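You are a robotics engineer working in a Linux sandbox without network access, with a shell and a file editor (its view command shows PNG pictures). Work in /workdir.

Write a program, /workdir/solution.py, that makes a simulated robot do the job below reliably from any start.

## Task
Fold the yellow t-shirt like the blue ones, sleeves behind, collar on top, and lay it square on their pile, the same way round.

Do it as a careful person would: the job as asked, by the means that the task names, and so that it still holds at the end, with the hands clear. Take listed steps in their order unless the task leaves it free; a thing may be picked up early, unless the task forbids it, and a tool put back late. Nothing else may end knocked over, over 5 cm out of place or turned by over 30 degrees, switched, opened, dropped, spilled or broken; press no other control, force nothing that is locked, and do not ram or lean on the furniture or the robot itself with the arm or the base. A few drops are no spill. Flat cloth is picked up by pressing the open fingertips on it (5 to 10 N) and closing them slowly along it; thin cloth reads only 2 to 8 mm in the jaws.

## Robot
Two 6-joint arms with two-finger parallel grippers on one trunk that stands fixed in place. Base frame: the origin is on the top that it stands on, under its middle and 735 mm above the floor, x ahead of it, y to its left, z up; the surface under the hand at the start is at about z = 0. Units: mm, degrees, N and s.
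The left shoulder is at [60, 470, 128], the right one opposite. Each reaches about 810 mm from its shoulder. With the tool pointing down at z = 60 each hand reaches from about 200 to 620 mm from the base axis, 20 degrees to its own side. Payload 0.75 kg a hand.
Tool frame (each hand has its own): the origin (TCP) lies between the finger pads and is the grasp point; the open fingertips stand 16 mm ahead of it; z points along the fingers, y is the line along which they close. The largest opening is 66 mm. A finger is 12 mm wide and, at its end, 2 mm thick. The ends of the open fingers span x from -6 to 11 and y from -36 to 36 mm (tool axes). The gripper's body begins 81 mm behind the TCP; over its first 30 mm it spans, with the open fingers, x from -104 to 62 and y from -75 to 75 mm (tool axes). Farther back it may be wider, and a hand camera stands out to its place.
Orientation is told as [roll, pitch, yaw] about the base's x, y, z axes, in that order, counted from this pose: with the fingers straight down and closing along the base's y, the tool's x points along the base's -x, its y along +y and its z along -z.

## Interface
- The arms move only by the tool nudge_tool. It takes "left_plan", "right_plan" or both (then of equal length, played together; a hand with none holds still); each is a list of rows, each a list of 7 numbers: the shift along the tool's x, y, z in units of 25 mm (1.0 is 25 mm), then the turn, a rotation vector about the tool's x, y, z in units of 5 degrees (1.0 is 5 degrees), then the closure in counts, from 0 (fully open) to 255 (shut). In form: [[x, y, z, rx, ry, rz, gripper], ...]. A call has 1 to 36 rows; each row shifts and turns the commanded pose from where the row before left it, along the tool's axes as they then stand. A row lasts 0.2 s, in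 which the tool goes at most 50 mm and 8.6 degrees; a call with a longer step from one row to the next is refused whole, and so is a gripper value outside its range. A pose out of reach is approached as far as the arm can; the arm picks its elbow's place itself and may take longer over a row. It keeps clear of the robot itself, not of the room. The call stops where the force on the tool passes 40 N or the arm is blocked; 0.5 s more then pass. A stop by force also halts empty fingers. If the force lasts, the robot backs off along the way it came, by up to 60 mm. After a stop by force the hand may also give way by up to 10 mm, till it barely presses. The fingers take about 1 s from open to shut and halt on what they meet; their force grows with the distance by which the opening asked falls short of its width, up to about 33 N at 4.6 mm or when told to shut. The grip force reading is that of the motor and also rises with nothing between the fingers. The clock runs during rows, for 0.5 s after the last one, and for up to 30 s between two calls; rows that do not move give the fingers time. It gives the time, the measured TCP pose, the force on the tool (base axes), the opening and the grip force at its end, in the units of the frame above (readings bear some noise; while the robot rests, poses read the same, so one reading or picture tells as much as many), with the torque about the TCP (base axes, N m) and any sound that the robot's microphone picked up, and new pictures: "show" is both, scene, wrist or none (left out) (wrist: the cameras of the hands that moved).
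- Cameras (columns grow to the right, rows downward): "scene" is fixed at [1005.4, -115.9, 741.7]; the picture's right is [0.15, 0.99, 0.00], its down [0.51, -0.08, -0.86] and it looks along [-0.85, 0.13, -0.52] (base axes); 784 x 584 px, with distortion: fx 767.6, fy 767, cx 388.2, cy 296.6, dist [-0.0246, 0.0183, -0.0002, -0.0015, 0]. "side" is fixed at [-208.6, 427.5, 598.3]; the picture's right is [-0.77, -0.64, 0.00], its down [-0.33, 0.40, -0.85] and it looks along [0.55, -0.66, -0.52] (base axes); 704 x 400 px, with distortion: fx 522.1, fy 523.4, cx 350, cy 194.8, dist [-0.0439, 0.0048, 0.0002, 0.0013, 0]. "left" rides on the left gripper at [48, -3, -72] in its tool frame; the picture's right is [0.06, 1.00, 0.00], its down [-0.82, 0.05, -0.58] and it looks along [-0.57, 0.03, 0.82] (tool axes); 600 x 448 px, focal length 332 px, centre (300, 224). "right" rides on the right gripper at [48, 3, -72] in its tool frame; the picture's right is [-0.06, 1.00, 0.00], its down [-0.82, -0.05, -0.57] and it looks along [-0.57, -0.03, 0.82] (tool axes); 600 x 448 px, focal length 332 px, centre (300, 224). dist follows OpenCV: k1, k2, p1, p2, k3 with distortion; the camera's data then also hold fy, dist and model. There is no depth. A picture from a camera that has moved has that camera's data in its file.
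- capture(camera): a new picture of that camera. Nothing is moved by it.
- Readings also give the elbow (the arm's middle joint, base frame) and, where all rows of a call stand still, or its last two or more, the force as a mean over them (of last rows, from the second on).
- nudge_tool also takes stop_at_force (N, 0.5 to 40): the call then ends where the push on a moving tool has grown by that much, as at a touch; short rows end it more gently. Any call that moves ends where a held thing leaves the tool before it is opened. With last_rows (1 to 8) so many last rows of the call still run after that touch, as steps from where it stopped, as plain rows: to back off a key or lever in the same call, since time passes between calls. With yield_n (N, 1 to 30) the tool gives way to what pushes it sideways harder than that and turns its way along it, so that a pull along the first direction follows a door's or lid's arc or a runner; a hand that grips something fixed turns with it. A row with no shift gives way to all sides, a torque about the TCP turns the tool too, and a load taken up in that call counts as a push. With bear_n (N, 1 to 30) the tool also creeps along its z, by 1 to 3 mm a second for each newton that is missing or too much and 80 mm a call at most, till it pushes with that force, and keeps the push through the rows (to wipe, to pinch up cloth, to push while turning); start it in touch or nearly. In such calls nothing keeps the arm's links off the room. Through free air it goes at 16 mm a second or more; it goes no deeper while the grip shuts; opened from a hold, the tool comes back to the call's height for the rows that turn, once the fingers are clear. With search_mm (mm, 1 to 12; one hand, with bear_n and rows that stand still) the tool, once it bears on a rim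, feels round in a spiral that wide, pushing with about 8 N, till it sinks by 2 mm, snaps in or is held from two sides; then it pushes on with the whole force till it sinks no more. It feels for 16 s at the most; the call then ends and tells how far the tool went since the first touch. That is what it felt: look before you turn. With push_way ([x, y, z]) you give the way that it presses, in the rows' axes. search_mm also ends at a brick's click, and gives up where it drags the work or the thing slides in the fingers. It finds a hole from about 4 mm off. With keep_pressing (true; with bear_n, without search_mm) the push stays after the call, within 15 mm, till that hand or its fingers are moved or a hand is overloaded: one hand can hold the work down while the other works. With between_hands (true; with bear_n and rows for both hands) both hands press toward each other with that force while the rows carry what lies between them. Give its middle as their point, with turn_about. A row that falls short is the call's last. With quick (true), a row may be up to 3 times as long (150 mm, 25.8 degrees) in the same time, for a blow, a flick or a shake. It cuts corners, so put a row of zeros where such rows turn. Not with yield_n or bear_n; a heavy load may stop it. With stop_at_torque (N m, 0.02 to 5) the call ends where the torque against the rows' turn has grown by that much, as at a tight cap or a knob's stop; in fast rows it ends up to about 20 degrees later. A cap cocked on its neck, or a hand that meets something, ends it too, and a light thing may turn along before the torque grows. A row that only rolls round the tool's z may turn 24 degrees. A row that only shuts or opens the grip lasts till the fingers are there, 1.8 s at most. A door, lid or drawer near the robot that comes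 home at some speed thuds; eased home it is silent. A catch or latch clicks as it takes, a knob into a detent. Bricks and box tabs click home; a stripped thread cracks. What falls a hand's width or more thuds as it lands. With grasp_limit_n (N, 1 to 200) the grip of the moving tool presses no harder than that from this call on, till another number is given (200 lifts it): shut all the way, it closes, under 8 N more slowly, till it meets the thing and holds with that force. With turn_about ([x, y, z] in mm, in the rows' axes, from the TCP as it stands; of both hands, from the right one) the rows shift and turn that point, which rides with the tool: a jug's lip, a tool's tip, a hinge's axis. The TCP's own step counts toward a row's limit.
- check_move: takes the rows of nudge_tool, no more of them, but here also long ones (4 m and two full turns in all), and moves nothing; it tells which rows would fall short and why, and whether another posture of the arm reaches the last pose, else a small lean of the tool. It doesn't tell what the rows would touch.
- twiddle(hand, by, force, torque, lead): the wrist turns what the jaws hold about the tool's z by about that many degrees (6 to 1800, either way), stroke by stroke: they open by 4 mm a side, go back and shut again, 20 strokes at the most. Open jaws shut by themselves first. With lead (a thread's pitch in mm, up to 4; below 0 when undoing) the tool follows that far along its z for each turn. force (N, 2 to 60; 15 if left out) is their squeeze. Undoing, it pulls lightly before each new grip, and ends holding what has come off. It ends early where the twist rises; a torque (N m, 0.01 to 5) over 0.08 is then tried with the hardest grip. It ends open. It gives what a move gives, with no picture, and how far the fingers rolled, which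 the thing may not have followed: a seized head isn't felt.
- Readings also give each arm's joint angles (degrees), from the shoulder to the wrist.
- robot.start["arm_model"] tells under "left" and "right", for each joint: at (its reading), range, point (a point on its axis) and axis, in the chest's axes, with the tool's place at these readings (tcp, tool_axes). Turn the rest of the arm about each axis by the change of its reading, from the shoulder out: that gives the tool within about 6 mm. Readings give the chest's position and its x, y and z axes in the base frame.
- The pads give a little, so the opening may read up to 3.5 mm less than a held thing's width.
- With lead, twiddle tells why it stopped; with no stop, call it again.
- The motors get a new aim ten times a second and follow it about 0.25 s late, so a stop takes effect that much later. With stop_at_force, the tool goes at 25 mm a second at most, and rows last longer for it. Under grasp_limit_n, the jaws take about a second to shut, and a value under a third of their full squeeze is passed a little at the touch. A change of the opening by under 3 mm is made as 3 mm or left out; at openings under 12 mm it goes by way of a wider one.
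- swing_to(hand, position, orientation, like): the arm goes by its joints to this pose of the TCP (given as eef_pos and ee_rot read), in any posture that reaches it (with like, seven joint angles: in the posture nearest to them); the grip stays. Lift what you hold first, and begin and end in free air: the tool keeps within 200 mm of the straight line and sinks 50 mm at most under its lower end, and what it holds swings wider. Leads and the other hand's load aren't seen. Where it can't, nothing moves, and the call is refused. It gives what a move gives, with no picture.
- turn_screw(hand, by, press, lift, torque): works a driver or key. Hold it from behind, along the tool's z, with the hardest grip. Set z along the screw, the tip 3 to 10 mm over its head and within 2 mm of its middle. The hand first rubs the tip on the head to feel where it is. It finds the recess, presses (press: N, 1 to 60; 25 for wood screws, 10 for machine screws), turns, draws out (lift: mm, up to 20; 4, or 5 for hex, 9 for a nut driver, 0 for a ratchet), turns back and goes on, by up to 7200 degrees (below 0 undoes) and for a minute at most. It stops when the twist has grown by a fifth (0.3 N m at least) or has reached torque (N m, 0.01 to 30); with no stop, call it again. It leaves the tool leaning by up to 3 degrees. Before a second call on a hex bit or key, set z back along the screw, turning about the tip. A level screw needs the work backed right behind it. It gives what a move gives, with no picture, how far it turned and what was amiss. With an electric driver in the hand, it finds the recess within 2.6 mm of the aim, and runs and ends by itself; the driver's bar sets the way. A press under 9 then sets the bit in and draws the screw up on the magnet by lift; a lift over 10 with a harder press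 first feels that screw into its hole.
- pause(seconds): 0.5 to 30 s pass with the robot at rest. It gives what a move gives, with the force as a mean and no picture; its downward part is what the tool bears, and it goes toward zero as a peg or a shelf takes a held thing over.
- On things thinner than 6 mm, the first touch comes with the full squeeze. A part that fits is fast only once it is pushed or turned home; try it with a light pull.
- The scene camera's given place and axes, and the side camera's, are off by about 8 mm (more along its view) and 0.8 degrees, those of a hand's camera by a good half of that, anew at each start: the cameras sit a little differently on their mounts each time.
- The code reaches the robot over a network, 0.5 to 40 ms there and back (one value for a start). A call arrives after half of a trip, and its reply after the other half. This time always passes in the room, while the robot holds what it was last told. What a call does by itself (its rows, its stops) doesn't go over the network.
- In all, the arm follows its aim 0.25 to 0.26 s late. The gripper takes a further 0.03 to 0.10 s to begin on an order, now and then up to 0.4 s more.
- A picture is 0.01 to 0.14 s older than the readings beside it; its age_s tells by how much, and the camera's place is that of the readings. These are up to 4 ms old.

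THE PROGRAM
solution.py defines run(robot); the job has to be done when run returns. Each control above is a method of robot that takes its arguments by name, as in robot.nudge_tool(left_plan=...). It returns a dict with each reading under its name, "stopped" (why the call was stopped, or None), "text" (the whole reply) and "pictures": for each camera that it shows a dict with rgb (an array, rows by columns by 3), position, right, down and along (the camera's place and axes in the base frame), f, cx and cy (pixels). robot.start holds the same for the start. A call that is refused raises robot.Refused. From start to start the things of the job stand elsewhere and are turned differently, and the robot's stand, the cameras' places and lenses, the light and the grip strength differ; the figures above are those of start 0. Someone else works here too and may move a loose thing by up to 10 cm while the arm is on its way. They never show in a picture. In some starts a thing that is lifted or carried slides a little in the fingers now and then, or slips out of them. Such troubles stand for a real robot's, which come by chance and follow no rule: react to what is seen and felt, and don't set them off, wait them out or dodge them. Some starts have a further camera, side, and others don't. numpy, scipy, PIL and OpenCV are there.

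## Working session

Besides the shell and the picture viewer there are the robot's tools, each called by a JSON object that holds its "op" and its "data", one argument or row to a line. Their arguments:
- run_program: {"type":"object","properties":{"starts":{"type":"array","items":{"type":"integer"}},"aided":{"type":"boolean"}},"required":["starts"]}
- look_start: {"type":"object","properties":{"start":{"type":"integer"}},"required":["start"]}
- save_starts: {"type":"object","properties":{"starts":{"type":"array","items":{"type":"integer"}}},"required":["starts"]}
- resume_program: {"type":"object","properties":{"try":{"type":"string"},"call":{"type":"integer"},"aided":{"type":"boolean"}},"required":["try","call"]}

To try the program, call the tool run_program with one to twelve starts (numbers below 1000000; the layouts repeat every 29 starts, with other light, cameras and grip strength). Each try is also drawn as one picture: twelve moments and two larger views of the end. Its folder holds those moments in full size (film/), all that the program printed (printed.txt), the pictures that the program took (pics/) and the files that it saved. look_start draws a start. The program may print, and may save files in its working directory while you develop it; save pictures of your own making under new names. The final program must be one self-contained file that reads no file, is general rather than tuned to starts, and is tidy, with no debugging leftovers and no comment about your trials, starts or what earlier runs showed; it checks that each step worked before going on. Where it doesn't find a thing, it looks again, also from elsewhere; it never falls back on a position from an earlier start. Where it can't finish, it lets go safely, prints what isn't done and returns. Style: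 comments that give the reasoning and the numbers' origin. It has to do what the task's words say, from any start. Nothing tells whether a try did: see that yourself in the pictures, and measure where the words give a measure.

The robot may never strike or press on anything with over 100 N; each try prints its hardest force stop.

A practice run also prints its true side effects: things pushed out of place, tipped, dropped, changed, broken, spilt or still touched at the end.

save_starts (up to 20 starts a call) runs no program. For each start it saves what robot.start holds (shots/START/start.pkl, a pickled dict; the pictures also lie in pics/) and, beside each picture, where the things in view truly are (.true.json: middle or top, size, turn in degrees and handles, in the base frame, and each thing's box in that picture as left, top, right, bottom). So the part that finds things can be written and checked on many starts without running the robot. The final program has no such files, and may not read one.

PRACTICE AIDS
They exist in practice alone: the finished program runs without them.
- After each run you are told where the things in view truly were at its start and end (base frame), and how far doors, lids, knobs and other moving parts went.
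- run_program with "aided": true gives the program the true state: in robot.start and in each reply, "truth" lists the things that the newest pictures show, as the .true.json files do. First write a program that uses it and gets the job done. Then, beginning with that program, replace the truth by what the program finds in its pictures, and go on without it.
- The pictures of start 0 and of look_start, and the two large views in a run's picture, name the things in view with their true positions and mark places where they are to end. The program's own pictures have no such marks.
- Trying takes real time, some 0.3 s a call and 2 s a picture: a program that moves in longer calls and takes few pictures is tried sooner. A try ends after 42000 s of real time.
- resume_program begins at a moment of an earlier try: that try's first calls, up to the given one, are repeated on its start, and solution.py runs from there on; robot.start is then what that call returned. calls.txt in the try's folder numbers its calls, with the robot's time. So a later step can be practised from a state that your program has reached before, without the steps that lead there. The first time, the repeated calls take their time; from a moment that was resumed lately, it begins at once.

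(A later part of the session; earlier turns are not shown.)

```bash
cd /workdir && cat src/e_spread.py
```

```text
# --------------------------------------------------------- opening the shirt
# The shirt is opened as a person does it: hung up by two points, drawn taut and laid down
# again. Hung by its sleeves it lets the hem fall free; hung by the hem's corners it is flat.

# Sizes of this shirt when it lies flat (origin: middle of the hem).
BODY_WIDTH, BODY_LENGTH, SPAN, ARMPIT, SHOULDERS = 310.0, 430.0, 440.0, 250.0, 395.0
CUFF = (210.0, 312.0)                 # the middle of a sleeve's end
MIDDLE = np.array([330.0, 0.0])       # where both hands reach well
SLANTS = np.arange(-50, 51, 10)       # degrees from the x axis at which the shirt may be laid


def densely(corners, spacing=15.0):
    """Points along a chain of straight lines."""
    return np.vstack([np.linspace(a, b, int(np.linalg.norm(np.subtract(b, a)) / spacing) + 2)
                      for a, b in zip(corners, corners[1:])])


def both_sides(points):
    return np.vstack([points, np.multiply(points, [-1, 1])])


# The outline leaves out the sleeves, which may lie any way.
FLAT_OUTLINE = both_sides(np.vstack([densely([(0, 0), (BODY_WIDTH / 2, 0), (BODY_WIDTH / 2, ARMPIT - 40)]),
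                                     densely([(125, SHOULDERS), (50, BODY_LENGTH), (0, BODY_LENGTH - 14)], 8.0)]))


def fit_flat(mask, starts, outline=FLAT_OUTLINE):
    """The frame in which the flat shirt's outline fits the patch best, and the mean miss (rms, mm).
    starts: guesses of the shirt's middle and the bearing of its collar."""
    distance, outline = signed_distance(mask), outline - [0, BODY_LENGTH / 2]

    def misses(change, start):
        pose = start + change
        return ndimage.map_coordinates(distance, cells(Frame(pose[:2], heading(pose[2])).place(outline)).T[::-1],
                                       order=1, mode="nearest")

    fits = [(least_squares(misses, np.zeros(3), loss="soft_l1", f_scale=5.0, x_scale=[10, 10, 3], max_nfev=40,
                           args=(start,)), start) for start in np.array(starts)]
    best, start = min(fits, key=lambda fit: fit[0].cost)
    pose = start + best.x
    centre = Frame(pose[:2], heading(pose[2]))
    return Frame(centre.place((0, -BODY_LENGTH / 2)), centre.v), np.sqrt(np.mean(best.fun ** 2))


def reach_cost(hand, xy):
    """Upright fingers reach the table from 230 to 560 mm from the shoulder; leaning, to 700.
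    The arm has to pass the pole on its way."""
    base = shoulder(hand)[:2]
    distance = np.linalg.norm(xy - base, axis=-1)
    nearest = base + (xy - base) * np.clip((base - xy) @ base / distance ** 2, 0, 1)[..., None]
    return (short_of(distance, 260) / 25) ** 2 + (short_of(560, distance) / 45) ** 2 + (short_of(680, distance) / 5) ** 2 \
        + (short_of(np.linalg.norm(nearest, axis=-1), 90) / 8) ** 2


def hand_at(frame, side):
    return "left" if side * frame.u[1] > 0 else "right"


def lay_spots(table, width, depth, directions, by_hem):
    """Places to lay the hanging shirt, with their costs, best first: frames whose origin is where the hands end
    up, and whose v runs along the cloth that trails behind them."""
    origins = np.stack(np.meshgrid(np.arange(60, 660, 10), np.arange(-300, 301, 15)), -1).reshape(-1, 1, 2)
    half = BODY_WIDTH / 2
    cloth = [(u, v) for u in np.linspace(-half, half, 7) for v in np.linspace(0, depth - 40, 8)]
    cloth += both_sides([(SPAN / 2, depth - 75), (SPAN / 2 - 20, depth - 160)] if by_hem else
                        [(width / 2, 0), (width / 2 - 30, 70)]).tolist()
    spots = []
    for direction in directions:
        frame = Frame((0, 0), heading(direction))

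        def laid(*points):
            return origins + frame.place(points)

        room = sample(table.room, laid(*cloth, (0, depth))).min(1)
        cost = (short_of(room, 45) / 25) ** 2 + (short_of(room, 12) / 3) ** 2
        cost += (short_of(table.inside(laid(*cloth)).min(1), 20) / 8) ** 2
        for side in (-1, 1):
            hand, held = hand_at(frame, side), laid((side * width / 2, 0), (side * width / 2, depth + 20))
            cost += reach_cost(hand, held) @ [1, 0.3] + (short_of(np.linalg.norm(held[:, 1], axis=1), 75) / 5) ** 2
            cost += (short_of(np.minimum(sample(table.room, held[:, 0]), table.inside(held[:, 0])), 60) / 20) ** 2
            if by_hem:
                # The folds: the hem is carried up, and each side is best taken by both hands.
                # The hem's edge comes to lie some 25 mm beyond the fingertips.
                strip = laid((side * 50, -18), (side * 50, depth - 35))
                cost += (reach_cost(hand, strip) + (short_of(free_room(strip), [60, 90]) / 5) ** 2).sum(1)
                cost += (short_of(free_room(laid((0, -25))[:, 0]), 30) / 5) ** 2
                pair = laid((side * half, -5), (side * (SPAN / 2 - 15), depth - 135))
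                cost += np.min([reach_cost(a, pair[:, 0]) + reach_cost(b, pair[:, 1])
                                for a, b in itertools.permutations(HANDS)], axis=0).clip(0, 12) / 2
            else:
                cost += reach_cost(hand, laid((side * half, depth - 60))[:, 0])
        start = laid((0, depth + 40))[:, 0]
        cost += (short_of(np.linalg.norm(start, axis=1), 80) / 10) ** 2 + (short_of(start[:, 0], 60) / 10) ** 2
        cost += (np.sin(np.radians(direction)) / 0.4) ** 2
        spots.append((cost.min(), Frame(origins[cost.argmin(), 0], frame.v)))
    return sorted(spots, key=lambda spot: spot[0])


def near_bearing(degrees, near, period=360.0):
    return near + (degrees - near + period / 2) % period - period / 2


def laying_stops(frame, u, depth, drag, closing, floor=0.0, z=10.0):
    """Stops that lay hanging cloth on a floor of this height, for a hand at u in the frame. The lower end
    touches down while the hand already moves along, and it goes farther than it sinks, so that the cloth
    is drawn out straight. closing: the hand's present closing direction; z: where it lets go."""
    closing = near_bearing(bearing(frame.v), closing, 180)
    pitch = 35 * np.sign(heading(closing) @ frame.v)
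    return [stop(frame.place((u, depth + drag)), floor + depth + 25, closing),
            stop(frame.place((u, depth + drag - 50)), floor + depth - 30, closing),
            stop(frame.place((u, 45)), floor + z + 30, closing, pitch, EASY)] + \
        withdrawal(frame.place((u, 0)), floor + z, closing, pitch, -15 * frame.v)


def edge_grips(corners, middle, bite):
    """Pinches across the line between two corners, 15 mm in from its ends. The inner fingertip comes
    down on the cloth, bite mm from its edge, and the outer one beside it. Returns them and the opening."""
    along = unit(corners[1] - corners[0])
    inward = across(along) * np.sign(across(along) @ (middle - corners[0]))
    return [(corner + 15 * way * along + (bite - 10) / 2 * inward, bearing(inward))
            for corner, way in zip(corners, (1, -1))], bite + 10


def tip_grips(ends, bite):
    """Pinches on two points that stick out, such as the sleeves. Returns them and the opening."""
    along = unit(ends[1] - ends[0])
    return [(end + (bite - 13) * way * along, bearing(along) + 90) for end, way in zip(ends, (1, -1))], 40.0


class Laying:
    """How hanging cloth is to be laid: with its trailing end toward one of the directions."""

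    def __init__(self, table, directions, by_hem):
        self.table, self.directions, self.by_hem = table, np.ravel(directions), by_hem
        self.depth = BODY_LENGTH - (15 if by_hem else 60)
        self.taut = BODY_WIDTH - 10 if by_hem else SPAN - 20

    def spots(self, width):
        return [spot for _, spot in lay_spots(self.table, width, self.depth, self.directions, self.by_hem)[:6]]

    def stops(self, width):
        """The best spot at which both hands can lay it, and their stops, if there is one."""
        for spot in self.spots(width):
            # The cloth is drawn along as far as both hands can begin ahead of it.
            for drag in (45, 35, 25, 15, 5, -10, -25, -60, -100, -140, -180):
                ways = {hand: laying_stops(spot, SIDE[hand] * np.sign(spot.u[1]) * width / 2, self.depth, drag, 0.0)
                        for hand in HANDS}
                if all(postures(hand, way[0], self.table, np.zeros((0, 4)))[1].min() < 20 for hand, way in ways.items()):
                    break
            if Plan(ways, self.table).cost < IMPOSSIBLE:
                return spot, ways
        return None, None


class SidewaysLaying(Laying):
    """The arms cannot cross. To turn the shirt round, they lay the hem straight ahead of the robot,
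    with the rest of it away from the pile, and then change corners."""

    def __init__(self, table):
        super().__init__(table, -100 * np.sign(table.pile.frame.origin[1]), True)

    def spots(self, width):
        way = heading(self.directions[0])
        return [Frame(MIDDLE - [back, 0] - 25 * way, way) for back in (15, 0, 30)]


def hanging_plan(bench, grips, laying, ordered):
    """A plan that hangs the shirt up by two pinches. ordered: the first is the left hand's."""
    apart, plans = np.linalg.norm(grips[0][0] - grips[1][0]), []
    # The laying is planned along, so that the wrists start from a posture that allows it.
    spot, lay = laying.stops(laying.taut)
    for order in [grips] if ordered else itertools.permutations(grips):
        line = order[0][0] - order[1][0]
        if spot and line[1] > -0.4 * apart and apart > 90:       # else the arms would cross or the hands touch
            ways = {}
            for hand, (xy, closing) in zip(HANDS, order):
                closing = near_bearing(closing, bearing(line) - 90, 180)
                ways[hand] = approach(xy, closing) + [stop(xy, 70, closing)] + [
                    stop(MIDDLE + [0, SIDE[hand] * width / 2], laying.depth + 30, 0)
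                    for width in (min(apart, laying.taut), laying.taut)] + lay[hand]
            plans.append(Plan(ways, bench.table))
    return min(plans, key=lambda plan: plan.cost, default=None)


def hang_and_lay(bench, plan, laying):
    """Hangs the pinched shirt up, draws it taut and lays it down. Returns the frame
    that it was laid in and the taut width."""
    arms = bench.arms
    plan.follow(arms, PINCHED + 2)
    width = pull_taut(arms, SPAN + 30) - 4
    spot, lay = laying.stops(width)
    if not spot:
        raise Trouble("there is no room to lay the shirt")
    ways = {hand: [stop(tip, tip[2], 0)] + lay[hand] for hand, tip in tips(arms).items()}
    bench.lay_down(Plan(ways, bench.table, {hand: arms.joints(hand) for hand in HANDS}), 30.0)
    return spot, width


def fetch(bench, bite):
    """Takes the shirt to the middle of the table with one hand. Lifted high, it falls open."""
    pile, centre = bench.table.pile, MAP_POINTS[bench.mask].mean(0)
    if bench.on_pile():
        # Pinched just below its collar, a packet comes undone.
        covered = MAP_POINTS[signed_distance(bench.mask & pile.mask) < -25]
        xy = min(covered, key=lambda xy: np.linalg.norm(xy - pile.frame.place((0, pile.length / 2 - 70))), default=centre)
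        pinches = [(xy, closing, pile.height + 24) for closing in (0, 45, 90, 135)]
    else:
        edges = sorted(bench.outline[::20], key=lambda xy: np.linalg.norm(xy - MIDDLE))[:4]
        pinches = [(xy + (bite - 10) * unit(centre - xy), bearing(centre - xy), 0.0) for xy in edges]
    # It is laid across the table, toward the pile, and ends far enough from that for a hand to get between.
    side = np.sign(pile.frame.origin[1])
    end = np.array([MIDDLE[0] - 30, side * min(np.min(side * MAP_POINTS[pile.mask][:, 1]) - 130, 110)])
    start, high = end - [0, side * 220], BODY_LENGTH + 40
    plans = [bench.plan([approach(xy, closing, z) + [stop(xy, z + 130, closing), stop((xy + 2 * start) / 3, high, closing),
                                                     stop(start, high, closing), stop(start, 300, closing)]
                         + withdrawal(end, 30, closing, 0, 0)], 40.0) for xy, closing, z in pinches]
    plan = min(plans, key=lambda plan: plan.cost)
    bench.pinch(plan, bite + 20, look=not bench.on_pile())
    bench.lay_down(plan, 40.0)


def against(pile):
    """Turning the packet over turns its collar round, so it has to start out pointing against the pile's."""
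    return 0 if pile.frame.v[0] < 0 else 180


def sleeve_end(outline, side):
    """The middle of a sleeve's outermost part, on an outline given in the flat shirt's frame."""
    upper = outline[outline[:, 1] > ARMPIT - 40]
    outermost = upper[side * upper[:, 0] > np.max(side * upper[:, 0]) - 18]
    return outermost[np.argmin(np.abs(outermost[:, 1] - outermost[:, 1].mean()))]


def holds(bench, flat, spot, width, bite, by_sleeves):
    """Ways to take the shirt next, the most promising first: the pinches, their opening, the laying, and
    whether the hands are set. flat: its frame if it lies nearly flat. spot, width: how it was laid last."""
    table, outline, middle = bench.table, bench.outline, bench.outline.mean(0)
    forward = against(table.pile)
    by_hem, by_tips = Laying(table, SLANTS + forward, True), Laying(table, SLANTS + [[0], [180]], False)

    def corners(frame, *ways):
        return [outline[np.argmax(frame.local(outline) @ way)] for way in ways]

    if flat:
        # Only with this corner of the hem in the left hand does it come down face down and the right way round.
        left = -heading(forward)[0] * (-1 if bench.face_up() else 1)
        hem = corners(flat, (left, -1.2), (-left, -1.2))
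        if not by_sleeves:
            yield *edge_grips(hem, middle, bite), by_hem, True
            yield *edge_grips(hem[::-1], middle, bite), SidewaysLaying(table), True
        yield *tip_grips(flat.place([sleeve_end(flat.local(outline), side) for side in (-1, 1)]), bite), by_tips, False
    elif spot and abs(spot.v[1]) > 0.9:
        # It was laid sideways, and the hands change corners.
        left = -np.sign(spot.u[1])
        yield *edge_grips(corners(spot, (left, -1.5), (-left, -1.5)), middle, bite), by_hem, True
    elif spot and SPAN - 45 < width < SPAN + 22:
        # It hung by its sleeves, so the hem trails.
        yield *edge_grips(corners(spot, (-1, 1.2), (1, 1.2)), middle, bite), by_hem, False
    if spot:
        # What hung lowest is a sleeve or a corner of the hem. With the farther one of the two
        # held points it makes a better pair, and in a few such steps that pair is the sleeves.
        lowest, = corners(spot, (0, 1))
        held = max(corners(spot, (-1, -1), (1, -1)), key=lambda xy: np.linalg.norm(xy - lowest))
        yield *tip_grips([lowest, held], bite), by_tips, False
    # Of a heap, the two points that lie farthest apart mostly are the sleeves.
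    apart = np.linalg.norm(outline[:, None] - outline, axis=2)
    yield *tip_grips(outline[list(np.unravel_index(apart.argmax(), apart.shape))], bite), by_tips, False


def open_out(bench):
    """Lays the shirt flat and face down, with its collar against the pile's. Returns its frame."""
    spot, width, repeats, misses, shifts = None, 0.0, 0, 0, 0
    for attempt in range(24):
        bench.look()
        middle = MAP_POINTS[bench.mask].mean(0)
        frame, miss = fit_flat(bench.mask, [[*middle, direction] for direction in range(0, 360, 30)])
        flat = frame if miss < 20 else None
        if flat and not bench.face_up() and frame.v @ heading(against(bench.table.pile)) > 0.5:
            # A sleeve that lies far in has taken its shoulder under the chest. Each repeat lowers the demands.
            shortest = min(side * sleeve_end(frame.local(rim(bench.mask)), side)[0] for side in (-1, 1))
            if miss < min(9.5 + 1.5 * repeats, 14) and shortest > SPAN / 2 - 48 - 6 * repeats:
                return frame
        bite = 24 + 5 * (misses % 3)
        try:
            on_pile = bench.on_pile()
            if not on_pile and shifts < 3 and make_room(bench):
                shifts += 1
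                continue
            for grips, opening, laying, ordered in () if on_pile or misses > 3 else \
                    holds(bench, flat, spot, width, bite, by_sleeves=repeats % 4 == 3):
                plan = hanging_plan(bench, grips, laying, ordered)
                if plan and plan.cost < AWKWARD:
                    bench.pinch(plan, opening)
                    spot, repeats = None, repeats + bool(flat)
                    spot, width = hang_and_lay(bench, plan, laying)
                    break
            else:
                spot = None
                fetch(bench, bite)
            misses = 0
        except Trouble:
            bench.let_go()
            misses += 1
    raise Trouble("the shirt could not be laid flat")
```

```bash
cd /workdir && cat src/a_arm.py
```

```text
import contextlib
import itertools
import time

import cv2
import numpy as np
from scipy import ndimage
from scipy.optimize import least_squares
from scipy.spatial.transform import Rotation

HANDS = ("left", "right")
SIDE = {"left": 1, "right": -1}
OTHER = {"left": "right", "right": "left"}
UP = np.array([0.0, 0.0, 1.0])


# ---------------------------------------------------------------- geometry

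def unit(v):
    v = np.asarray(v, float)
    return v / max(np.linalg.norm(v), 1e-9)


def heading(degrees):
    return np.array([np.cos(np.radians(degrees)), np.sin(np.radians(degrees))])


def bearing(v):
    return np.degrees(np.arctan2(v[1], v[0]))


def across(v):
    """The level vector a quarter turn to the left of v."""
    return np.array([-v[1], v[0]])


def at(xy, z=0.0):
    return np.array([xy[0], xy[1], z], float)


def turn(axis, degrees):
    """Rotation matrices about an axis."""
    x, y, z = unit(axis)
    k = np.array([[0, -z, y], [z, 0, -x], [-y, x, 0]])
    a = np.radians(degrees)[..., None, None]
    return np.eye(3) + np.sin(a) * k + (1 - np.cos(a)) * (k @ k)


def turn_between(a, b):
    """Rotation vector (degrees, in a's axes) that takes the frame a to b."""
    return Rotation.from_matrix(a.T @ b).as_rotvec(degrees=True)


def blend(a, b, t):
    """The frame that lies the fraction t of the way from a to b."""
    return a @ Rotation.from_rotvec(turn_between(a, b) * t, degrees=True).as_matrix()


# -------------------------------------------------------------- kinematics
# Link lengths and joint ranges are those of robot.start["arm_model"].

UPPER_ARM, FOREARM, WRIST_TO_TCP = 306.0, 300.0, 199.7
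UPPER_ARM_CRANK = 11.22       # degrees that the elbow stands ahead of the upright at reading 0
TIP = 16.0                    # fingertips ahead of the TCP
X, Y, Z = np.eye(3)
FINGERS_DOWN = np.diag([-1.0, 1.0, -1.0])


def shoulder(hand):
    return np.array([60.0, 470.0 * SIDE[hand], 128.0])


def chain(hand, q):
    """Elbow, wrist, TCP and tool axes at the six joint angles q (or at many of them)."""
    s, q = SIDE[hand], np.moveaxis(q, -1, 0)
    swing = turn(Z, -s * q[0])
    fore = swing @ turn(Y, q[1] + q[2] - 90)
    elbow = shoulder(hand) + UPPER_ARM * (swing @ turn(Y, q[1] + UPPER_ARM_CRANK))[..., 2]
    wrist = elbow + FOREARM * fore[..., 0]
    g = fore @ turn(X, -s * q[3]) @ turn(Y, q[4]) @ turn(X, -s * q[5])
    return elbow, wrist, wrist + WRIST_TO_TCP * g[..., 0], g[..., ::-1] * [-1, 1, 1]


def forward(hand, q):
    return chain(hand, q)[2:]


def inverse(hand, p, axes):
    """Joint angles for tool poses, elbow up and wrist bent downward. A pose beyond the
    arm's length gives an elbow angle under its range, by a degree for each mm."""
    s = SIDE[hand]
    w = np.moveaxis(p - WRIST_TO_TCP * axes[..., 2] - shoulder(hand), -1, 0)
    out, dist = np.hypot(w[0], w[1]), np.linalg.norm(w, axis=0)
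    cosine = (UPPER_ARM ** 2 + dist ** 2 - FOREARM ** 2) / (2 * UPPER_ARM * dist)
    upper = np.arctan2(w[2], out) + np.arccos(np.clip(cosine, -1, 1))
    fore = np.degrees(np.arctan2(w[2] - UPPER_ARM * np.sin(upper), out - UPPER_ARM * np.cos(upper)))
    q1 = 90 - np.degrees(upper) - UPPER_ARM_CRANK
    q2 = 90 - q1 - fore - np.maximum(0.0, dist - UPPER_ARM - FOREARM)
    g = turn(Y, fore) @ turn(Z, -bearing(w)) @ (axes[..., ::-1] * [1, 1, -1])
    roll, bend, spin = np.degrees([np.arctan2(g[..., 1, 0], -g[..., 2, 0]), np.arccos(np.clip(g[..., 0, 0], -1, 1)),
                                   np.arctan2(g[..., 0, 1], g[..., 0, 2])])
    return np.stack([-s * bearing(w), q1, q2, -s * roll, bend, -s * spin], -1)


# The joint ranges that are used: the elbow to 22 degrees (10 mm short of straight), the
# forearm's roll to 110 (beyond, the hand is upside down), the wrist's bend down to 12
# (where its two rolls line up).
USABLE_RANGE = np.array([[-175, 175], [-104, 70], [22, 178], [-110, 110], [12, 126], [-175, 175]])


def slack(q):
    """Degrees to the nearest end of a joint's usable range."""
    return np.minimum(q - USABLE_RANGE[:, 0], USABLE_RANGE[:, 1] - q).min(-1)


# The hand as balls in the tool frame (x, y, z, radius): fingers, the rail that they run
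# on (75 mm to each side), the motor (to x = -104), the camera and the wrist.
HAND_BALLS = np.array([[0, 0, -5, 22], [0, 22, -45, 24], [0, -22, -45, 24], [0, 50, -98, 28],
                       [0, -50, -98, 28], [0, 0, -105, 40], [-68, 0, -105, 38], [52, 0, -85, 32],
                       [0, 0, -155, 42], [0, 0, -200, 45]], float)


def arm_balls(hand, q):
    """Balls (x, y, z, radius) that cover the moving arm: the hand's first, the upper arm's five last."""
    elbow, wrist, p, axes = chain(hand, q)
    centres = [p + axes @ ball[:3] for ball in HAND_BALLS]
    centres += [wrist + (elbow - wrist) * t for t in np.linspace(0.17, 1, 6)]
    centres += [elbow + (shoulder(hand) - elbow) * t for t in np.linspace(0.2, 1, 5)]
    centres = np.stack(centres, -2)
    radii = np.r_[HAND_BALLS[:, 3], [42] * 6, [45] * 5]
    return np.concatenate([centres, np.broadcast_to(radii[:, None], centres.shape[:-1] + (1,))], -1)


def gap(a, b):
    """Least distance of each set of balls in a from the one set b."""
    squares = (a[..., :3] ** 2).sum(-1)[..., None] + (b[:, :3] ** 2).sum(-1) - 2 * a[..., :3] @ b[:, :3].T
    return (np.sqrt(np.abs(squares)) - a[..., 3:] - b[:, 3]).min((-1, -2))


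# The trunk is a pole on a round foot; each arm stands on a plate.
POLE_FOOT, ARM_PLATE = 45.0, 110.0
POLE_BALLS = np.array([[0, 0, 20, 60]] + [[0, 0, z, 42] for z in range(60, 700, 35)] + [[20, 0, 740, 70]], float)
BASE_BALLS = np.array([[x, y, z, r] for y in (470, -470)
                       for x, z, r in ((60, -30, 158), (60, 110, 85), (-50, 60, 100))], float)
FIXED_BALLS = np.vstack([POLE_BALLS, BASE_BALLS])

# A hand camera's place and its axes (right, down, along) in the tool frame.
CAMERA_PLACE = {hand: np.array([48.0, -3.0 * SIDE[hand], -72.0]) for hand in HANDS}
CAMERA_AXES = {hand: Rotation.from_matrix(np.transpose(
    [[0.06 * s, 1, 0], [-0.82, 0.05 * s, -0.575], [-0.57, 0.03 * s, 0.82]])).as_matrix() for hand, s in SIDE.items()}


def camera_pose(hand, place, target, top):
    """The tool pose that puts the camera at a place, looking at a target, with the
    picture's top toward the compass bearing top."""
    along = unit(np.subtract(target, place))
    down = -unit(at(heading(top)) - along * (at(heading(top)) @ along))
    axes = np.c_[np.cross(down, along), down, along] @ CAMERA_AXES[hand].T
    return place - axes @ CAMERA_PLACE[hand], axes


class Trouble(Exception):
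    """A step did not work out; the caller lets go and looks again."""


class Arms:
    """Moves the hands by their true poses: the readings plus each joint's zero error."""

    def __init__(self, robot):
        self.robot = robot
        self.state = robot.start
        self.zero_error = {hand: np.zeros(6) for hand in HANDS}
        self.mount_error = {hand: np.zeros(6) for hand in HANDS}
        self.closure = {hand: 0 for hand in HANDS}

    def read_pose(self, hand):
        axes = Rotation.from_euler("xyz", self.state[hand + "_ee_rot"], degrees=True).as_matrix()
        return np.array(self.state[hand + "_eef_pos"], float), axes @ FINGERS_DOWN

    def joints(self, hand):
        return inverse(hand, *self.read_pose(hand)) + self.zero_error[hand]

    def pose(self, hand):
        return forward(hand, self.joints(hand))

    def width(self, hand):
        return self.state[hand + "_width"]

    def rows(self, hand, path, closure):
        """Rows that lead along a path of true joint angles. They start from the measured
        pose, so that sag and friction never add up from one call to the next."""
        p, axes = self.read_pose(hand)
        rows = []
        for q, count in zip(path, np.broadcast_to(closure, len(path))):
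            new_p, new_axes = forward(hand, q - self.zero_error[hand])
            step = np.r_[axes.T @ (new_p - p) / 25, turn_between(axes, new_axes) / 5]
            rows.append([float(v) for v in step] + [int(count)])
            p, axes = new_p, new_axes
        return rows

    def call(self, rows, **options):
        """Plays rows, 36 to a call. Tells whether they all ran."""
        for first in range(0, len(next(iter(rows.values()))), 36):
            plans = {hand + "_plan": plan[first:first + 36] for hand, plan in rows.items()}
            self.state = self.robot.nudge_tool(**plans, **options)
            for hand in rows:
                self.closure[hand] = plans[hand + "_plan"][-1][6]
            if self.state["stopped"] or "out of reach" in self.state["text"]:
                return False
        return True

    def met_something(self):
        """Whether the last call ended on a force or a blocked arm."""
        return any(word in (self.state["stopped"] or "") for word in ("force", "block"))

    def play(self, paths, closure=None, step=45.0, **options):
        """Moves hands together through lists of joint angles. Rows are put in between
        where a step would be longer than step mm or than a row's 8.6 degrees."""
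        paths = {hand: [self.joints(hand)] + list(path) for hand, path in paths.items()}
        fine = {hand: [] for hand in paths}
        for i in range(len(next(iter(paths.values()))) - 1):
            for parts in itertools.count(1):
                legs = {hand: np.linspace(path[i], path[i + 1], parts + 1) for hand, path in paths.items()}
                poses = [[forward(hand, q) for q in leg] for hand, leg in legs.items()]
                if all(np.linalg.norm(b[0] - a[0]) <= step and np.linalg.norm(turn_between(a[1], b[1])) <= 8.0
                       for leg in poses for a, b in zip(leg, leg[1:])):
                    break
            for hand, leg in legs.items():
                fine[hand].extend(leg[1:])
        closure = closure or {}
        return self.call({hand: self.rows(hand, path, closure.get(hand, self.closure[hand]))
                          for hand, path in fine.items()}, **options)

    def line(self, goals, step=40.0, **options):
        """Moves hands together on straight lines to tool poses."""
        now = {hand: self.pose(hand) for hand in goals}
        parts = int(max(max(np.linalg.norm(p - now[hand][0]) / step,
                            np.linalg.norm(turn_between(now[hand][1], axes)) / 7.5)
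                        for hand, (p, axes) in goals.items())) + 1
        return self.play({hand: [inverse(hand, now[hand][0] + (p - now[hand][0]) * t, blend(now[hand][1], axes, t))
                                 for t in np.linspace(0, 1, parts + 1)[1:]]
                          for hand, (p, axes) in goals.items()}, **options)

    def still(self, closures, count=1, **options):
        """Rows that stand still and only set the fingers."""
        return self.call({hand: [[0.0] * 6 + [int(c)] for c in np.broadcast_to(closure, count)]
                          for hand, closure in closures.items()}, **options)

    def shoot(self, hand):
        return View(self, hand, self.robot.capture(camera=hand)["pictures"][hand])


class View:
    """One picture of a hand camera, with the joint angles at which it was taken."""

    def __init__(self, arms, hand, picture):
        self.hand, self.rgb, self.f = hand, np.asarray(picture["rgb"]), picture["f"]
        self.centre = np.array([picture["cx"], picture["cy"]]) - 0.5
        self.read = {h: inverse(h, *arms.read_pose(h)) for h in HANDS}
        p, axes = forward(hand, self.read[hand])
        given = Rotation.from_matrix(np.transpose([picture[k] for k in ("right", "down", "along")])).as_matrix()
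        self.mount = axes.T @ (picture["position"] - p), axes.T @ given
        self.locate(arms.zero_error[hand], arms.mount_error[hand])

    def locate(self, zero_error, mount_error):
        p, axes = forward(self.hand, self.read[self.hand] + zero_error)
        self.place = p + axes @ (self.mount[0] + mount_error[:3])
        self.axes = axes @ self.mount[1] @ Rotation.from_rotvec(mount_error[3:], degrees=True).as_matrix()

    def pixels(self, points):
        local = (points - self.place) @ self.axes
        return local[..., :2] / np.maximum(local[..., 2:], 1.0) * self.f + self.centre

    def rays(self, pixels):
        """Unit rays in the camera's own axes."""
        rays = np.c_[(pixels - self.centre) / self.f, np.ones(len(pixels))]
        return rays / np.linalg.norm(rays, axis=1, keepdims=True)


# ------------------------------------------------------------- calibration

def match_views(views):
    """SIFT matches between all pairs of views: the two views' numbers and the two rays."""
    sift = cv2.SIFT_create(1500, contrastThreshold=0.012)
    found = []
    for view in views:
        # The arms move from view to view, so nothing on them or at their outline may count.
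        allowed = cv2.erode(view.clear.astype(np.uint8), np.ones((11, 11), np.uint8))
        points, looks = sift.detectAndCompute(cv2.cvtColor(view.rgb, cv2.COLOR_RGB2GRAY), allowed)
        found.append(None if len(points) < 10 else
                     (view.rays(np.array([k.pt for k in points])), np.sqrt(looks / looks.sum(1, keepdims=True))))
    matches = []
    for i, j in itertools.combinations([i for i, f in enumerate(found) if f], 2):
        alike = found[i][1] @ found[j][1].T
        best = alike.argmax(1)
        second, first = np.sqrt(np.maximum(2 - 2 * np.partition(alike, -2, axis=1)[:, -2:], 0)).T
        good = np.flatnonzero((first < 0.75 * second) & (alike.argmax(0)[best] == np.arange(len(best))))
        # At most 60 a pair, so that two nearly equal views do not outvote the rest.
        good = good[np.argsort((first / (second + 1e-9))[good])[:60]]
        matches += [(i, j, found[i][0][k], found[j][0][best[k]]) for k in good]
    return [np.array(column) for column in zip(*matches)]


def calibrate(arms, views):
    """Finds the joints' zero errors and the cameras' mounting errors: with the right ones,
    the two rays to a thing seen in two views meet. Returns the share of matches that do."""
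    first, second, rays_a, rays_b = match_views(views)

    def misses(x):
        for view in views:
            view.locate(*x.reshape(2, 2, 6)[HANDS.index(view.hand)])
        places, axes = np.array([v.place for v in views]), np.array([v.axes for v in views])
        a, b = np.einsum("nij,nj->ni", axes[first], rays_a), np.einsum("nij,nj->ni", axes[second], rays_b)
        base = places[second] - places[first]
        na, nb = np.cross(base, a), np.cross(base, b)
        return views[0].f * (na * b).sum(1) / np.sqrt((na ** 2).sum(1) + (nb ** 2).sum(1) + 1e-6)

    # Expected sizes: the tool is said to be off by some mm and 2 to 6 degrees, which leaves
    # little to the big joints; a camera's mount by some 4 mm and half a degree.
    spread = np.tile([1.0, 0.6, 0.6, 2, 2, 2, 3, 3, 3, 0.4, 0.4, 0.4], 2)
    x = np.zeros(24)
    for tolerance in np.repeat([20, 8, 3, 1.5], 4):      # pixels; false matches drop out as it narrows
        miss = misses(x)
        slope = np.stack([(misses(x + 1e-3 * e) - miss) / 1e-3 for e in np.eye(24)], 1)
        # Matches of one view share its joints' play, so they count as if good to 3 pixels only.
        weighted = slope.T / (1 + (miss / tolerance) ** 2) ** 2 / 3.0 ** 2
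        x -= np.linalg.solve(weighted @ slope + np.diag(spread ** -2.0), weighted @ miss + x / spread ** 2)
    for hand, (zero_error, mount_error) in zip(HANDS, x.reshape(2, 2, 6)):
        arms.zero_error[hand], arms.mount_error[hand] = zero_error, mount_error
    return np.mean(np.abs(misses(x)) < 1.5)
```

```bash
cd /workdir && cat src/b_see.py src/c_move.py
```

```text
# ------------------------------------------------------------------ seeing
# Everything is read from a top view of the table that is put together from hand pictures.

CELL = 2.0                                   # mm a cell of the top view
MAP_X, MAP_Y = np.arange(-220, 780, CELL), np.arange(-780, 780, CELL)
MAP_POINTS = np.stack(np.broadcast_arrays(MAP_X[:, None], MAP_Y[None, :]), -1)


def cells(xy):
    """(column, row) in the top view, as OpenCV counts them."""
    xy = np.asarray(xy, float)
    return np.stack([xy[..., 1] - MAP_Y[0], xy[..., 0] - MAP_X[0]], -1) / CELL


def places(cell):
    cell = np.asarray(cell, float)
    return np.stack([cell[..., 1] * CELL + MAP_X[0], cell[..., 0] * CELL + MAP_Y[0]], -1)


def sample(grid, xy):
    """The top view's values at places on the table."""
    c = np.rint(cells(xy)).astype(int)
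    return grid[np.clip(c[..., 1], 0, grid.shape[0] - 1), np.clip(c[..., 0], 0, grid.shape[1] - 1)]


def disc(radius):
    size = 2 * int(radius) + 1
    return cv2.getStructuringElement(cv2.MORPH_ELLIPSE, (size, size))


def largest_patch(mask):
    count, labels, stats, _ = cv2.connectedComponentsWithStats(mask.astype(np.uint8))
    return labels == 1 + np.argmax(stats[1:, cv2.CC_STAT_AREA]) if count > 1 else np.zeros(mask.shape, bool)


def own_fingers(views):
    """The pixels that a camera's own open fingers hide: those that stay dark in all views."""
    light = np.percentile([v.rgb.max(2) for v in views], 85, axis=0)
    dark = cv2.morphologyEx((light < 0.55 * np.median(light[:100])).astype(np.uint8), cv2.MORPH_OPEN, disc(3))
    mask = np.zeros_like(dark)
    middle = dark.shape[1] // 2
    for half in (np.s_[:, :middle], np.s_[:, middle:]):
        finger = np.zeros_like(dark)
        finger[half] = largest_patch(dark[half])
        if finger.any():
            cv2.fillConvexPoly(mask, cv2.convexHull(cv2.findNonZero(finger)), 1)
    return cv2.dilate(mask, disc(5)) > 0


def mark_clear(arms, view, fingers):
    """Notes on the view which pixels no part of the robot can hide."""
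    other = OTHER[view.hand]
    hidden = fingers.astype(np.uint8)
    for *centre, radius in arm_balls(other, view.read[other] + arms.zero_error[other]):
        depth = (centre - view.place) @ view.axes[:, 2]
        distance = np.linalg.norm(centre - view.place)
        if depth > 0.4 * distance:       # else it is far outside the picture
            cv2.circle(hidden, tuple(np.int32(view.pixels(np.array(centre)))),
                       int((radius + 12) * view.f * distance / depth ** 2), 1, -1)
    view.clear = hidden == 0


def mark_colours(view):
    """Notes on the view its colours as shares of the table's white, which takes out the
    colour cast, and which pixels show what. In such shares of red, green and blue the
    shirt is 1 : 0.88 : 0.44, its print 1 : 0.41 : 0.32 and the pile 0.5 : 0.73 : 1."""
    rgb = cv2.GaussianBlur(view.rgb.astype(np.float32), (0, 0), 0.6)
    low, high = rgb.min(2), rgb.max(2)
    pale = view.clear & (low > 0.68 * high)
    pale &= high >= np.percentile(high[pale], 50) if pale.any() else False
    view.colour = rgb / (np.median(rgb[pale], axis=0) if pale.any() else np.float32(200))
    r, g, b = np.moveaxis(view.colour, -1, 0) + 0.02
    view.printed = (r > 1.6 * g) & (r > 0.25)
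    warm = view.printed | (r > 0.97 * g) & (b < 0.72 * r) & (g > 1.25 * b) & (r > 0.12)
    # Other colours of the print and dark creases count where the shirt surrounds them.
    view.shirt = warm | ndimage.binary_fill_holes(warm) & ((b < 0.8 * g) | (b < 0.25))
    view.blue = (b > 1.35 * r) & (b > 1.12 * g)
    view.cloth = view.shirt | view.blue


def project(view, image, height, points=MAP_POINTS):
    """An image of the view laid on the level plane at this height, and how well each cell
    is seen: 0 where hidden, and the more, the nearer and the more from above."""
    points = np.dstack([points, np.full(points.shape[:2], height)])
    pixels = view.pixels(points).astype(np.float32)
    seen = cv2.remap(view.clear.astype(np.float32), pixels, None, cv2.INTER_LINEAR) > 0.99
    distance = np.linalg.norm(points - view.place, axis=2)
    quality = seen * (view.place[2] - height) / distance * (500.0 / distance) ** 2
    return cv2.remap(image.astype(np.float32), pixels, None, cv2.INTER_LINEAR), quality.astype(np.float32)


def top_view(views, height=2.0):
    """The colours of each cell from the view that sees it best, and whether any does."""
    colour = np.zeros(MAP_POINTS.shape[:2] + (3,), np.float32)
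    best = np.zeros(MAP_POINTS.shape[:2], np.float32)
    for view in views:
        laid, quality = project(view, view.colour, height)
        colour[quality > best] = laid[quality > best]
        best = np.maximum(best, quality)
    return colour, best > 0


def footprint(views, kind, height):
    """The cells that the shirt or the blue pile fills at this height. One picture shows a
    tall thing stretched away from the camera, so a cell counts only if no view sees past it."""
    found = np.zeros(MAP_POINTS.shape[:2], bool)
    bare = found.copy()
    for view in views:
        laid, quality = project(view, np.dstack([getattr(view, kind), view.cloth]), height)
        found |= (quality > 0) & (laid[..., 0] > 0.5)
        bare |= (quality > 0) & (laid[..., 1] < 0.5)
    return largest_patch(cv2.morphologyEx(np.uint8(found & ~bare), cv2.MORPH_OPEN, disc(2)))


def area(mask):
    return mask.sum() * CELL ** 2


def signed_distance(mask):
    """Distance to a patch's edge, below zero inside it."""
    return (ndimage.distance_transform_edt(~mask) - ndimage.distance_transform_edt(mask)) * CELL


def rim(mask, spacing=3.0):
    """A patch's outline as evenly spaced places, counter-clockwise seen from above."""
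    points = places(max(cv2.findContours(np.uint8(mask), cv2.RETR_EXTERNAL, cv2.CHAIN_APPROX_NONE)[0], key=len)[:, 0])
    points = ndimage.gaussian_filter1d(points, 1.0, axis=0, mode="wrap")
    ring = np.vstack([points, points[:1]])
    along = np.r_[0, np.cumsum(np.linalg.norm(np.diff(ring, axis=0), axis=1))]
    return np.stack([np.interp(np.arange(0, along[-1], spacing), along, ring[:, k]) for k in (0, 1)], 1)


class Frame:
    """A garment's own axes on the table: u across it, v toward its collar."""

    def __init__(self, origin, forward):
        self.origin, self.v = np.asarray(origin, float), unit(forward)
        self.u = -across(self.v)

    def place(self, uv):
        return self.origin + np.asarray(uv, float) @ np.array([self.u, self.v])

    def local(self, xy):
        return (np.asarray(xy, float) - self.origin) @ np.array([self.u, self.v]).T

    def grid(self, width, length, spacing=CELL):
        """Places that cover a rectangle about the origin: rows along v, columns along u."""
        u, v = (np.arange(-size / 2, size / 2 + 1e-6, spacing) for size in (width, length))
        return self.place(np.stack(np.broadcast_arrays(u[None, :], v[:, None]), -1))


class Block:
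    """A roughly rectangular patch: its frame (v near forward), the width and length of its core,
    and how far it reaches to -u, -v, +u and +v."""

    def __init__(self, mask, forward=None):
        outline, inner = rim(mask), MAP_POINTS[mask]
        # Four times their angle is the same for all edges of a rectangle; odd bits cancel out.
        edges = np.radians(bearing((np.roll(outline, -12, axis=0) - outline).T))
        angle = np.angle(np.exp(4j * edges).sum()) / 4
        for _ in range(3):
            off = np.angle(np.exp(4j * (edges - angle))) / 4
            angle += np.average(off, weights=np.exp(-(off / 0.17) ** 2))
        ways = heading(np.degrees(angle) + np.arange(0, 360, 90)).T
        frame = Frame((0, 0), ways[np.argmax(np.std(inner @ ways.T, axis=0) if forward is None else ways @ forward)])
        core = []
        for along in frame.local(inner).T:
            # The core is where the patch is at least half as broad as it mostly is.
            counts, marks = np.histogram(along, np.arange(along.min() - 4, along.max() + 5, 1.0))
            counts = ndimage.gaussian_filter1d(counts.astype(float), 2.0)
            core.append(marks[np.flatnonzero(counts > np.percentile(counts, 70) / 2)[[0, -1]]] + 0.5)
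        self.frame = Frame(frame.place(np.mean(core, axis=1)), frame.v)
        self.width, self.length = np.ptp(core, axis=1)
        self.outline = self.frame.local(outline)
        self.reach = np.r_[-self.outline.min(0), self.outline.max(0)]
        self.fill = area(mask) / np.ptp(self.outline, axis=0).prod()

    def corner(self, side, end):
        return self.outline[np.argmax(self.outline @ [side, 1.2 * end])]


def fine_detail(image):
    """Light and dark lines some 3 to 8 cells wide, as shares of the brightness around them."""
    return cv2.GaussianBlur(image, (0, 0), 1.0) / (cv2.GaussianBlur(image, (0, 0), 4.0) + 0.02) - 1


def surface_height(views, points, heights):
    """The height at which the views, laid on these places, agree best on the weave and seams."""
    scores = []
    for height in heights:
        total, weight, own = 0.0, 0.0, 0.0
        for view in views:
            laid, quality = project(view, view.colour.sum(2), height, points)
            quality = cv2.erode(quality, disc(6))
            detail = np.tanh(fine_detail(laid) / 0.02) * quality
            total, own, weight = total + detail, own + detail ** 2, weight + quality
        scores.append((total ** 2 - own).sum() / ((weight ** 2).sum() + 1e-9))
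    return heights[np.argmax(ndimage.gaussian_filter1d(scores, 1.0))]


class Pile:
    """The blue pile's top: its frame, width, length and height."""

    def __init__(self, views):
        self.height = 30.0
        top = self.find(views)
        self.height = surface_height(views, top.frame.grid(top.width - 45, top.length - 45), np.arange(22.0, 100, 3))
        top = self.find(views)
        # The collar's rib and seams are the only lines on the top, so they tell its end.
        brightness = top_view(views, self.height)[0].sum(2)
        lines = fine_detail(sample(brightness, top.frame.grid(0.55 * top.width, top.length - 36))) ** 2
        third = len(lines) // 3
        self.frame = Frame(top.frame.origin, top.frame.v * np.sign(lines[-third:].mean() - lines[:third].mean()))
        # Below the top, the rounded edges bulge some 5 mm farther out.
        self.width, self.length = top.reach[:2] + top.reach[2:] + 10
        self.area = area(self.mask)

    def find(self, views, forward=None, kind="blue"):
        """Finds where it stands now, with its collar about toward forward."""
        mask = footprint(views, kind, self.height)
        if area(mask) < 100 ** 2:
            raise Trouble("the blue pile is not in view")
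        top = Block(mask, forward)
        self.mask, self.frame = mask, top.frame
        return top

    def balls(self):
        tops = self.frame.grid(self.width - 50, self.length - 60, spacing=(self.width - 50) / 4).reshape(-1, 2)
        return np.c_[tops, np.full(len(tops), self.height - 22), np.full(len(tops), 28)]


def table_limits(views):
    """The table's least and greatest x and y: where its pale top falls off along a whole line."""
    colour, seen = top_view(views, 0.0)
    cloth = (colour.max(2) > 0.4) & ((colour[..., 2] > 1.2 * colour[..., 0]) | (colour[..., 0] > 1.5 * colour[..., 2]))
    pale = np.where(cv2.dilate(np.uint8(cloth), disc(4)), np.nan, colour.min(2) * seen)
    limits = np.zeros((2, 2))
    # The robot stands on the table, so the edges lie beyond the pole's foot and the arms' plates.
    for axis, (strip, along, inner) in enumerate([(pale[:, np.abs(MAP_Y) < 300], MAP_X, (-40, 300)),
                                                  (pale[MAP_X > 200].T, MAP_Y, (-550, 550))]):
        for end, outward in enumerate((-1, 1)):
            drop = np.nansum(np.clip(outward * (strip[:-4] - strip[4:]), 0, 0.25), axis=1)
            limits[end, axis] = along[2 + np.argmax(drop * (outward * (along[2:-2] - inner[end]) > 0))]
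    return limits


def free_room(xy):
    """How far places lie from the pole's foot and the arms' plates."""
    fixed = [((0, 0), POLE_FOOT)] + [(shoulder(hand)[:2], ARM_PLATE) for hand in HANDS]
    return np.min([np.linalg.norm(xy - np.array(centre), axis=-1) - radius for centre, radius in fixed], axis=0)


class Table:
    """What the hands and the cloth have to keep clear of."""

    def __init__(self, limits, pile, pushing=False):
        self.limits, self.pile = limits, pile
        self.balls = FIXED_BALLS if pushing else np.vstack([FIXED_BALLS, pile.balls()])
        self.room = np.minimum(free_room(MAP_POINTS), signed_distance(pile.mask) - 6)

    def inside(self, xy):
        """How far places lie inside the table's edges."""
        return np.minimum(xy - self.limits[0], self.limits[1] - xy).min(-1)


# ------------------------------------------------------------------ moving

# Poses (joint angles, the same for both arms) that spread each joint widely while the
# camera keeps the middle of the table in view: that tells the zero errors apart.
CALIBRATION_POSES = np.array([
    [40, 15, 65, 15, 105, -30], [85, 5, 50, -50, 110, -115], [75, -50, 140, -30, 45, -65],
    [85, -30, 115, -50, 65, -60], [-30, -50, 140, 80, 110, 90], [-10, 5, 75, 75, 100, 120],
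    [20, 15, 85, 60, 85, 125], [50, -30, 130, 35, 40, 100], [55, -35, 125, 50, 35, 125],
    [25, -60, 150, 65, 40, 140]], float)
# Poses from which the two cameras between them see the whole table past their fingers.
SURVEY_POSES = np.array([[69, -15, 77, -18, 83, -139], [50, -10, 77, -29, 97, -125]], float)
# Out of the way: over the table's end, fingers 300 mm up.
REST_POSE = np.array([15, -20, 90, 0, 95, 0], float)


def clearance(joints, floor):
    """The least room that the arms have: to each other, the robot's fixed parts, and a
    level floor at this height."""
    balls = {hand: arm_balls(hand, q) for hand, q in joints.items()}
    room = [gap(*balls.values())] if len(balls) > 1 else []
    for b in balls.values():
        room += [gap(b[:-5], FIXED_BALLS), (b[:-5, 2] - b[:-5, 3]).min() - floor]
    return min(room)


def travel(arms, goals, floor=110.0, retries=3):
    """Takes empty hands to joint angles through free air and opens them: straight there if that is
    clear, else one after the other, else by way of the rest pose."""
    now = {hand: arms.joints(hand) for hand in HANDS}
    end = {**now, **goals}

    def resting(pose, hands):
        # The wrist may go on rolling toward its goal meanwhile.
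        return {h: np.r_[REST_POSE[:5], (now[h][5] + end[h][5]) / 2] if h in hands else pose[h] for h in HANDS}

    routes = [[end]] + [[{**now, hand: end[hand]}, end] for hand in goals]
    routes += [[resting(now, goals), end]] + [[resting(now, HANDS), end]]
    routes += [[resting(now, HANDS), resting(end, [hand]), end] for hand in HANDS]

    def room(route):
        return min(clearance({h: a[h] + (b[h] - a[h]) * t for h in HANDS}, floor)
                   for a, b in zip([now] + route, route) for t in np.linspace(0, 1, 9))

    enough = min(15.0, clearance(now, floor) - 3, clearance(end, floor) - 3)
    route = next((r for r in routes if room(r) >= enough), None) or max(routes, key=room)
    moving = [h for h in HANDS if arms.closure[h] or any(np.abs(pose[h] - now[h]).max() > 0.5 for pose in route)]
    if moving and not arms.play({h: [pose[h] for pose in route] for h in moving}, {h: 0 for h in moving}):
        # Close to its body the robot bends the rows to keep clear; from there the way is planned anew.
        if arms.met_something() or not retries:
            raise Trouble("an arm was stopped on its way")
        travel(arms, goals, floor, retries - 1)


class Eyes:
    """Takes the hand pictures."""

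    def __init__(self, arms):
        self.arms = arms
        self.fingers = {}

    def mark(self, views):
        for hand in HANDS:
            if hand not in self.fingers:
                self.fingers[hand] = own_fingers([v for v in views if v.hand == hand])
        for view in views:
            mark_clear(self.arms, view, self.fingers[view.hand])
            mark_colours(view)
        return views

    def tour(self, poses, cameras=HANDS):
        views = []
        for goals in poses:
            travel(self.arms, goals)
            views += [self.arms.shoot(hand) for hand in cameras]
        return self.mark(views)

    def tour_round(self):
        return self.tour([{hand: q for hand in HANDS} for q in CALIBRATION_POSES])

    def calibrate(self):
        views = self.tour_round()
        calibrate(self.arms, views)
        return views

    def survey(self):
        return self.tour([{hand: q for hand in HANDS} for q in SURVEY_POSES])

    def inspect(self, xy):
        """Three pictures of a place from the nearer arm: from above and from two opposite sides."""
        hand = min(HANDS, key=lambda h: np.linalg.norm(xy - shoulder(h)[:2]))
        aside = 170 * unit(across(xy - shoulder(hand)[:2]))
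        poses = []
        for offset in (-aside, 0 * aside, aside):
            options = []
            for shift, height, top in itertools.product(((0, 0), (80, 0), (-80, 0), (0, 80), (0, -80)), (450, 390),
                                                        range(0, 360, 20)):
                # Aimed 70 mm beyond, the place shows where the gap between the fingers is wide.
                q = inverse(hand, *camera_pose(hand, at(xy + offset + shift, height), at(xy + 70 * heading(top)), top))
                cost = np.linalg.norm(shift) / 40 + (450 - height) / 60 + abs(q[5]) / 90 + abs(q[3]) / 90
                options.append((cost + 100 * (slack(q) < 5), q))
            options.sort(key=lambda option: option[0])
            goals = ({hand: q, OTHER[hand]: REST_POSE} for cost, q in options if cost < 100)
            poses += list(itertools.islice((goal for goal in goals if clearance(goal, 130) > 20), 1))
        return self.tour(poses, [hand])
```

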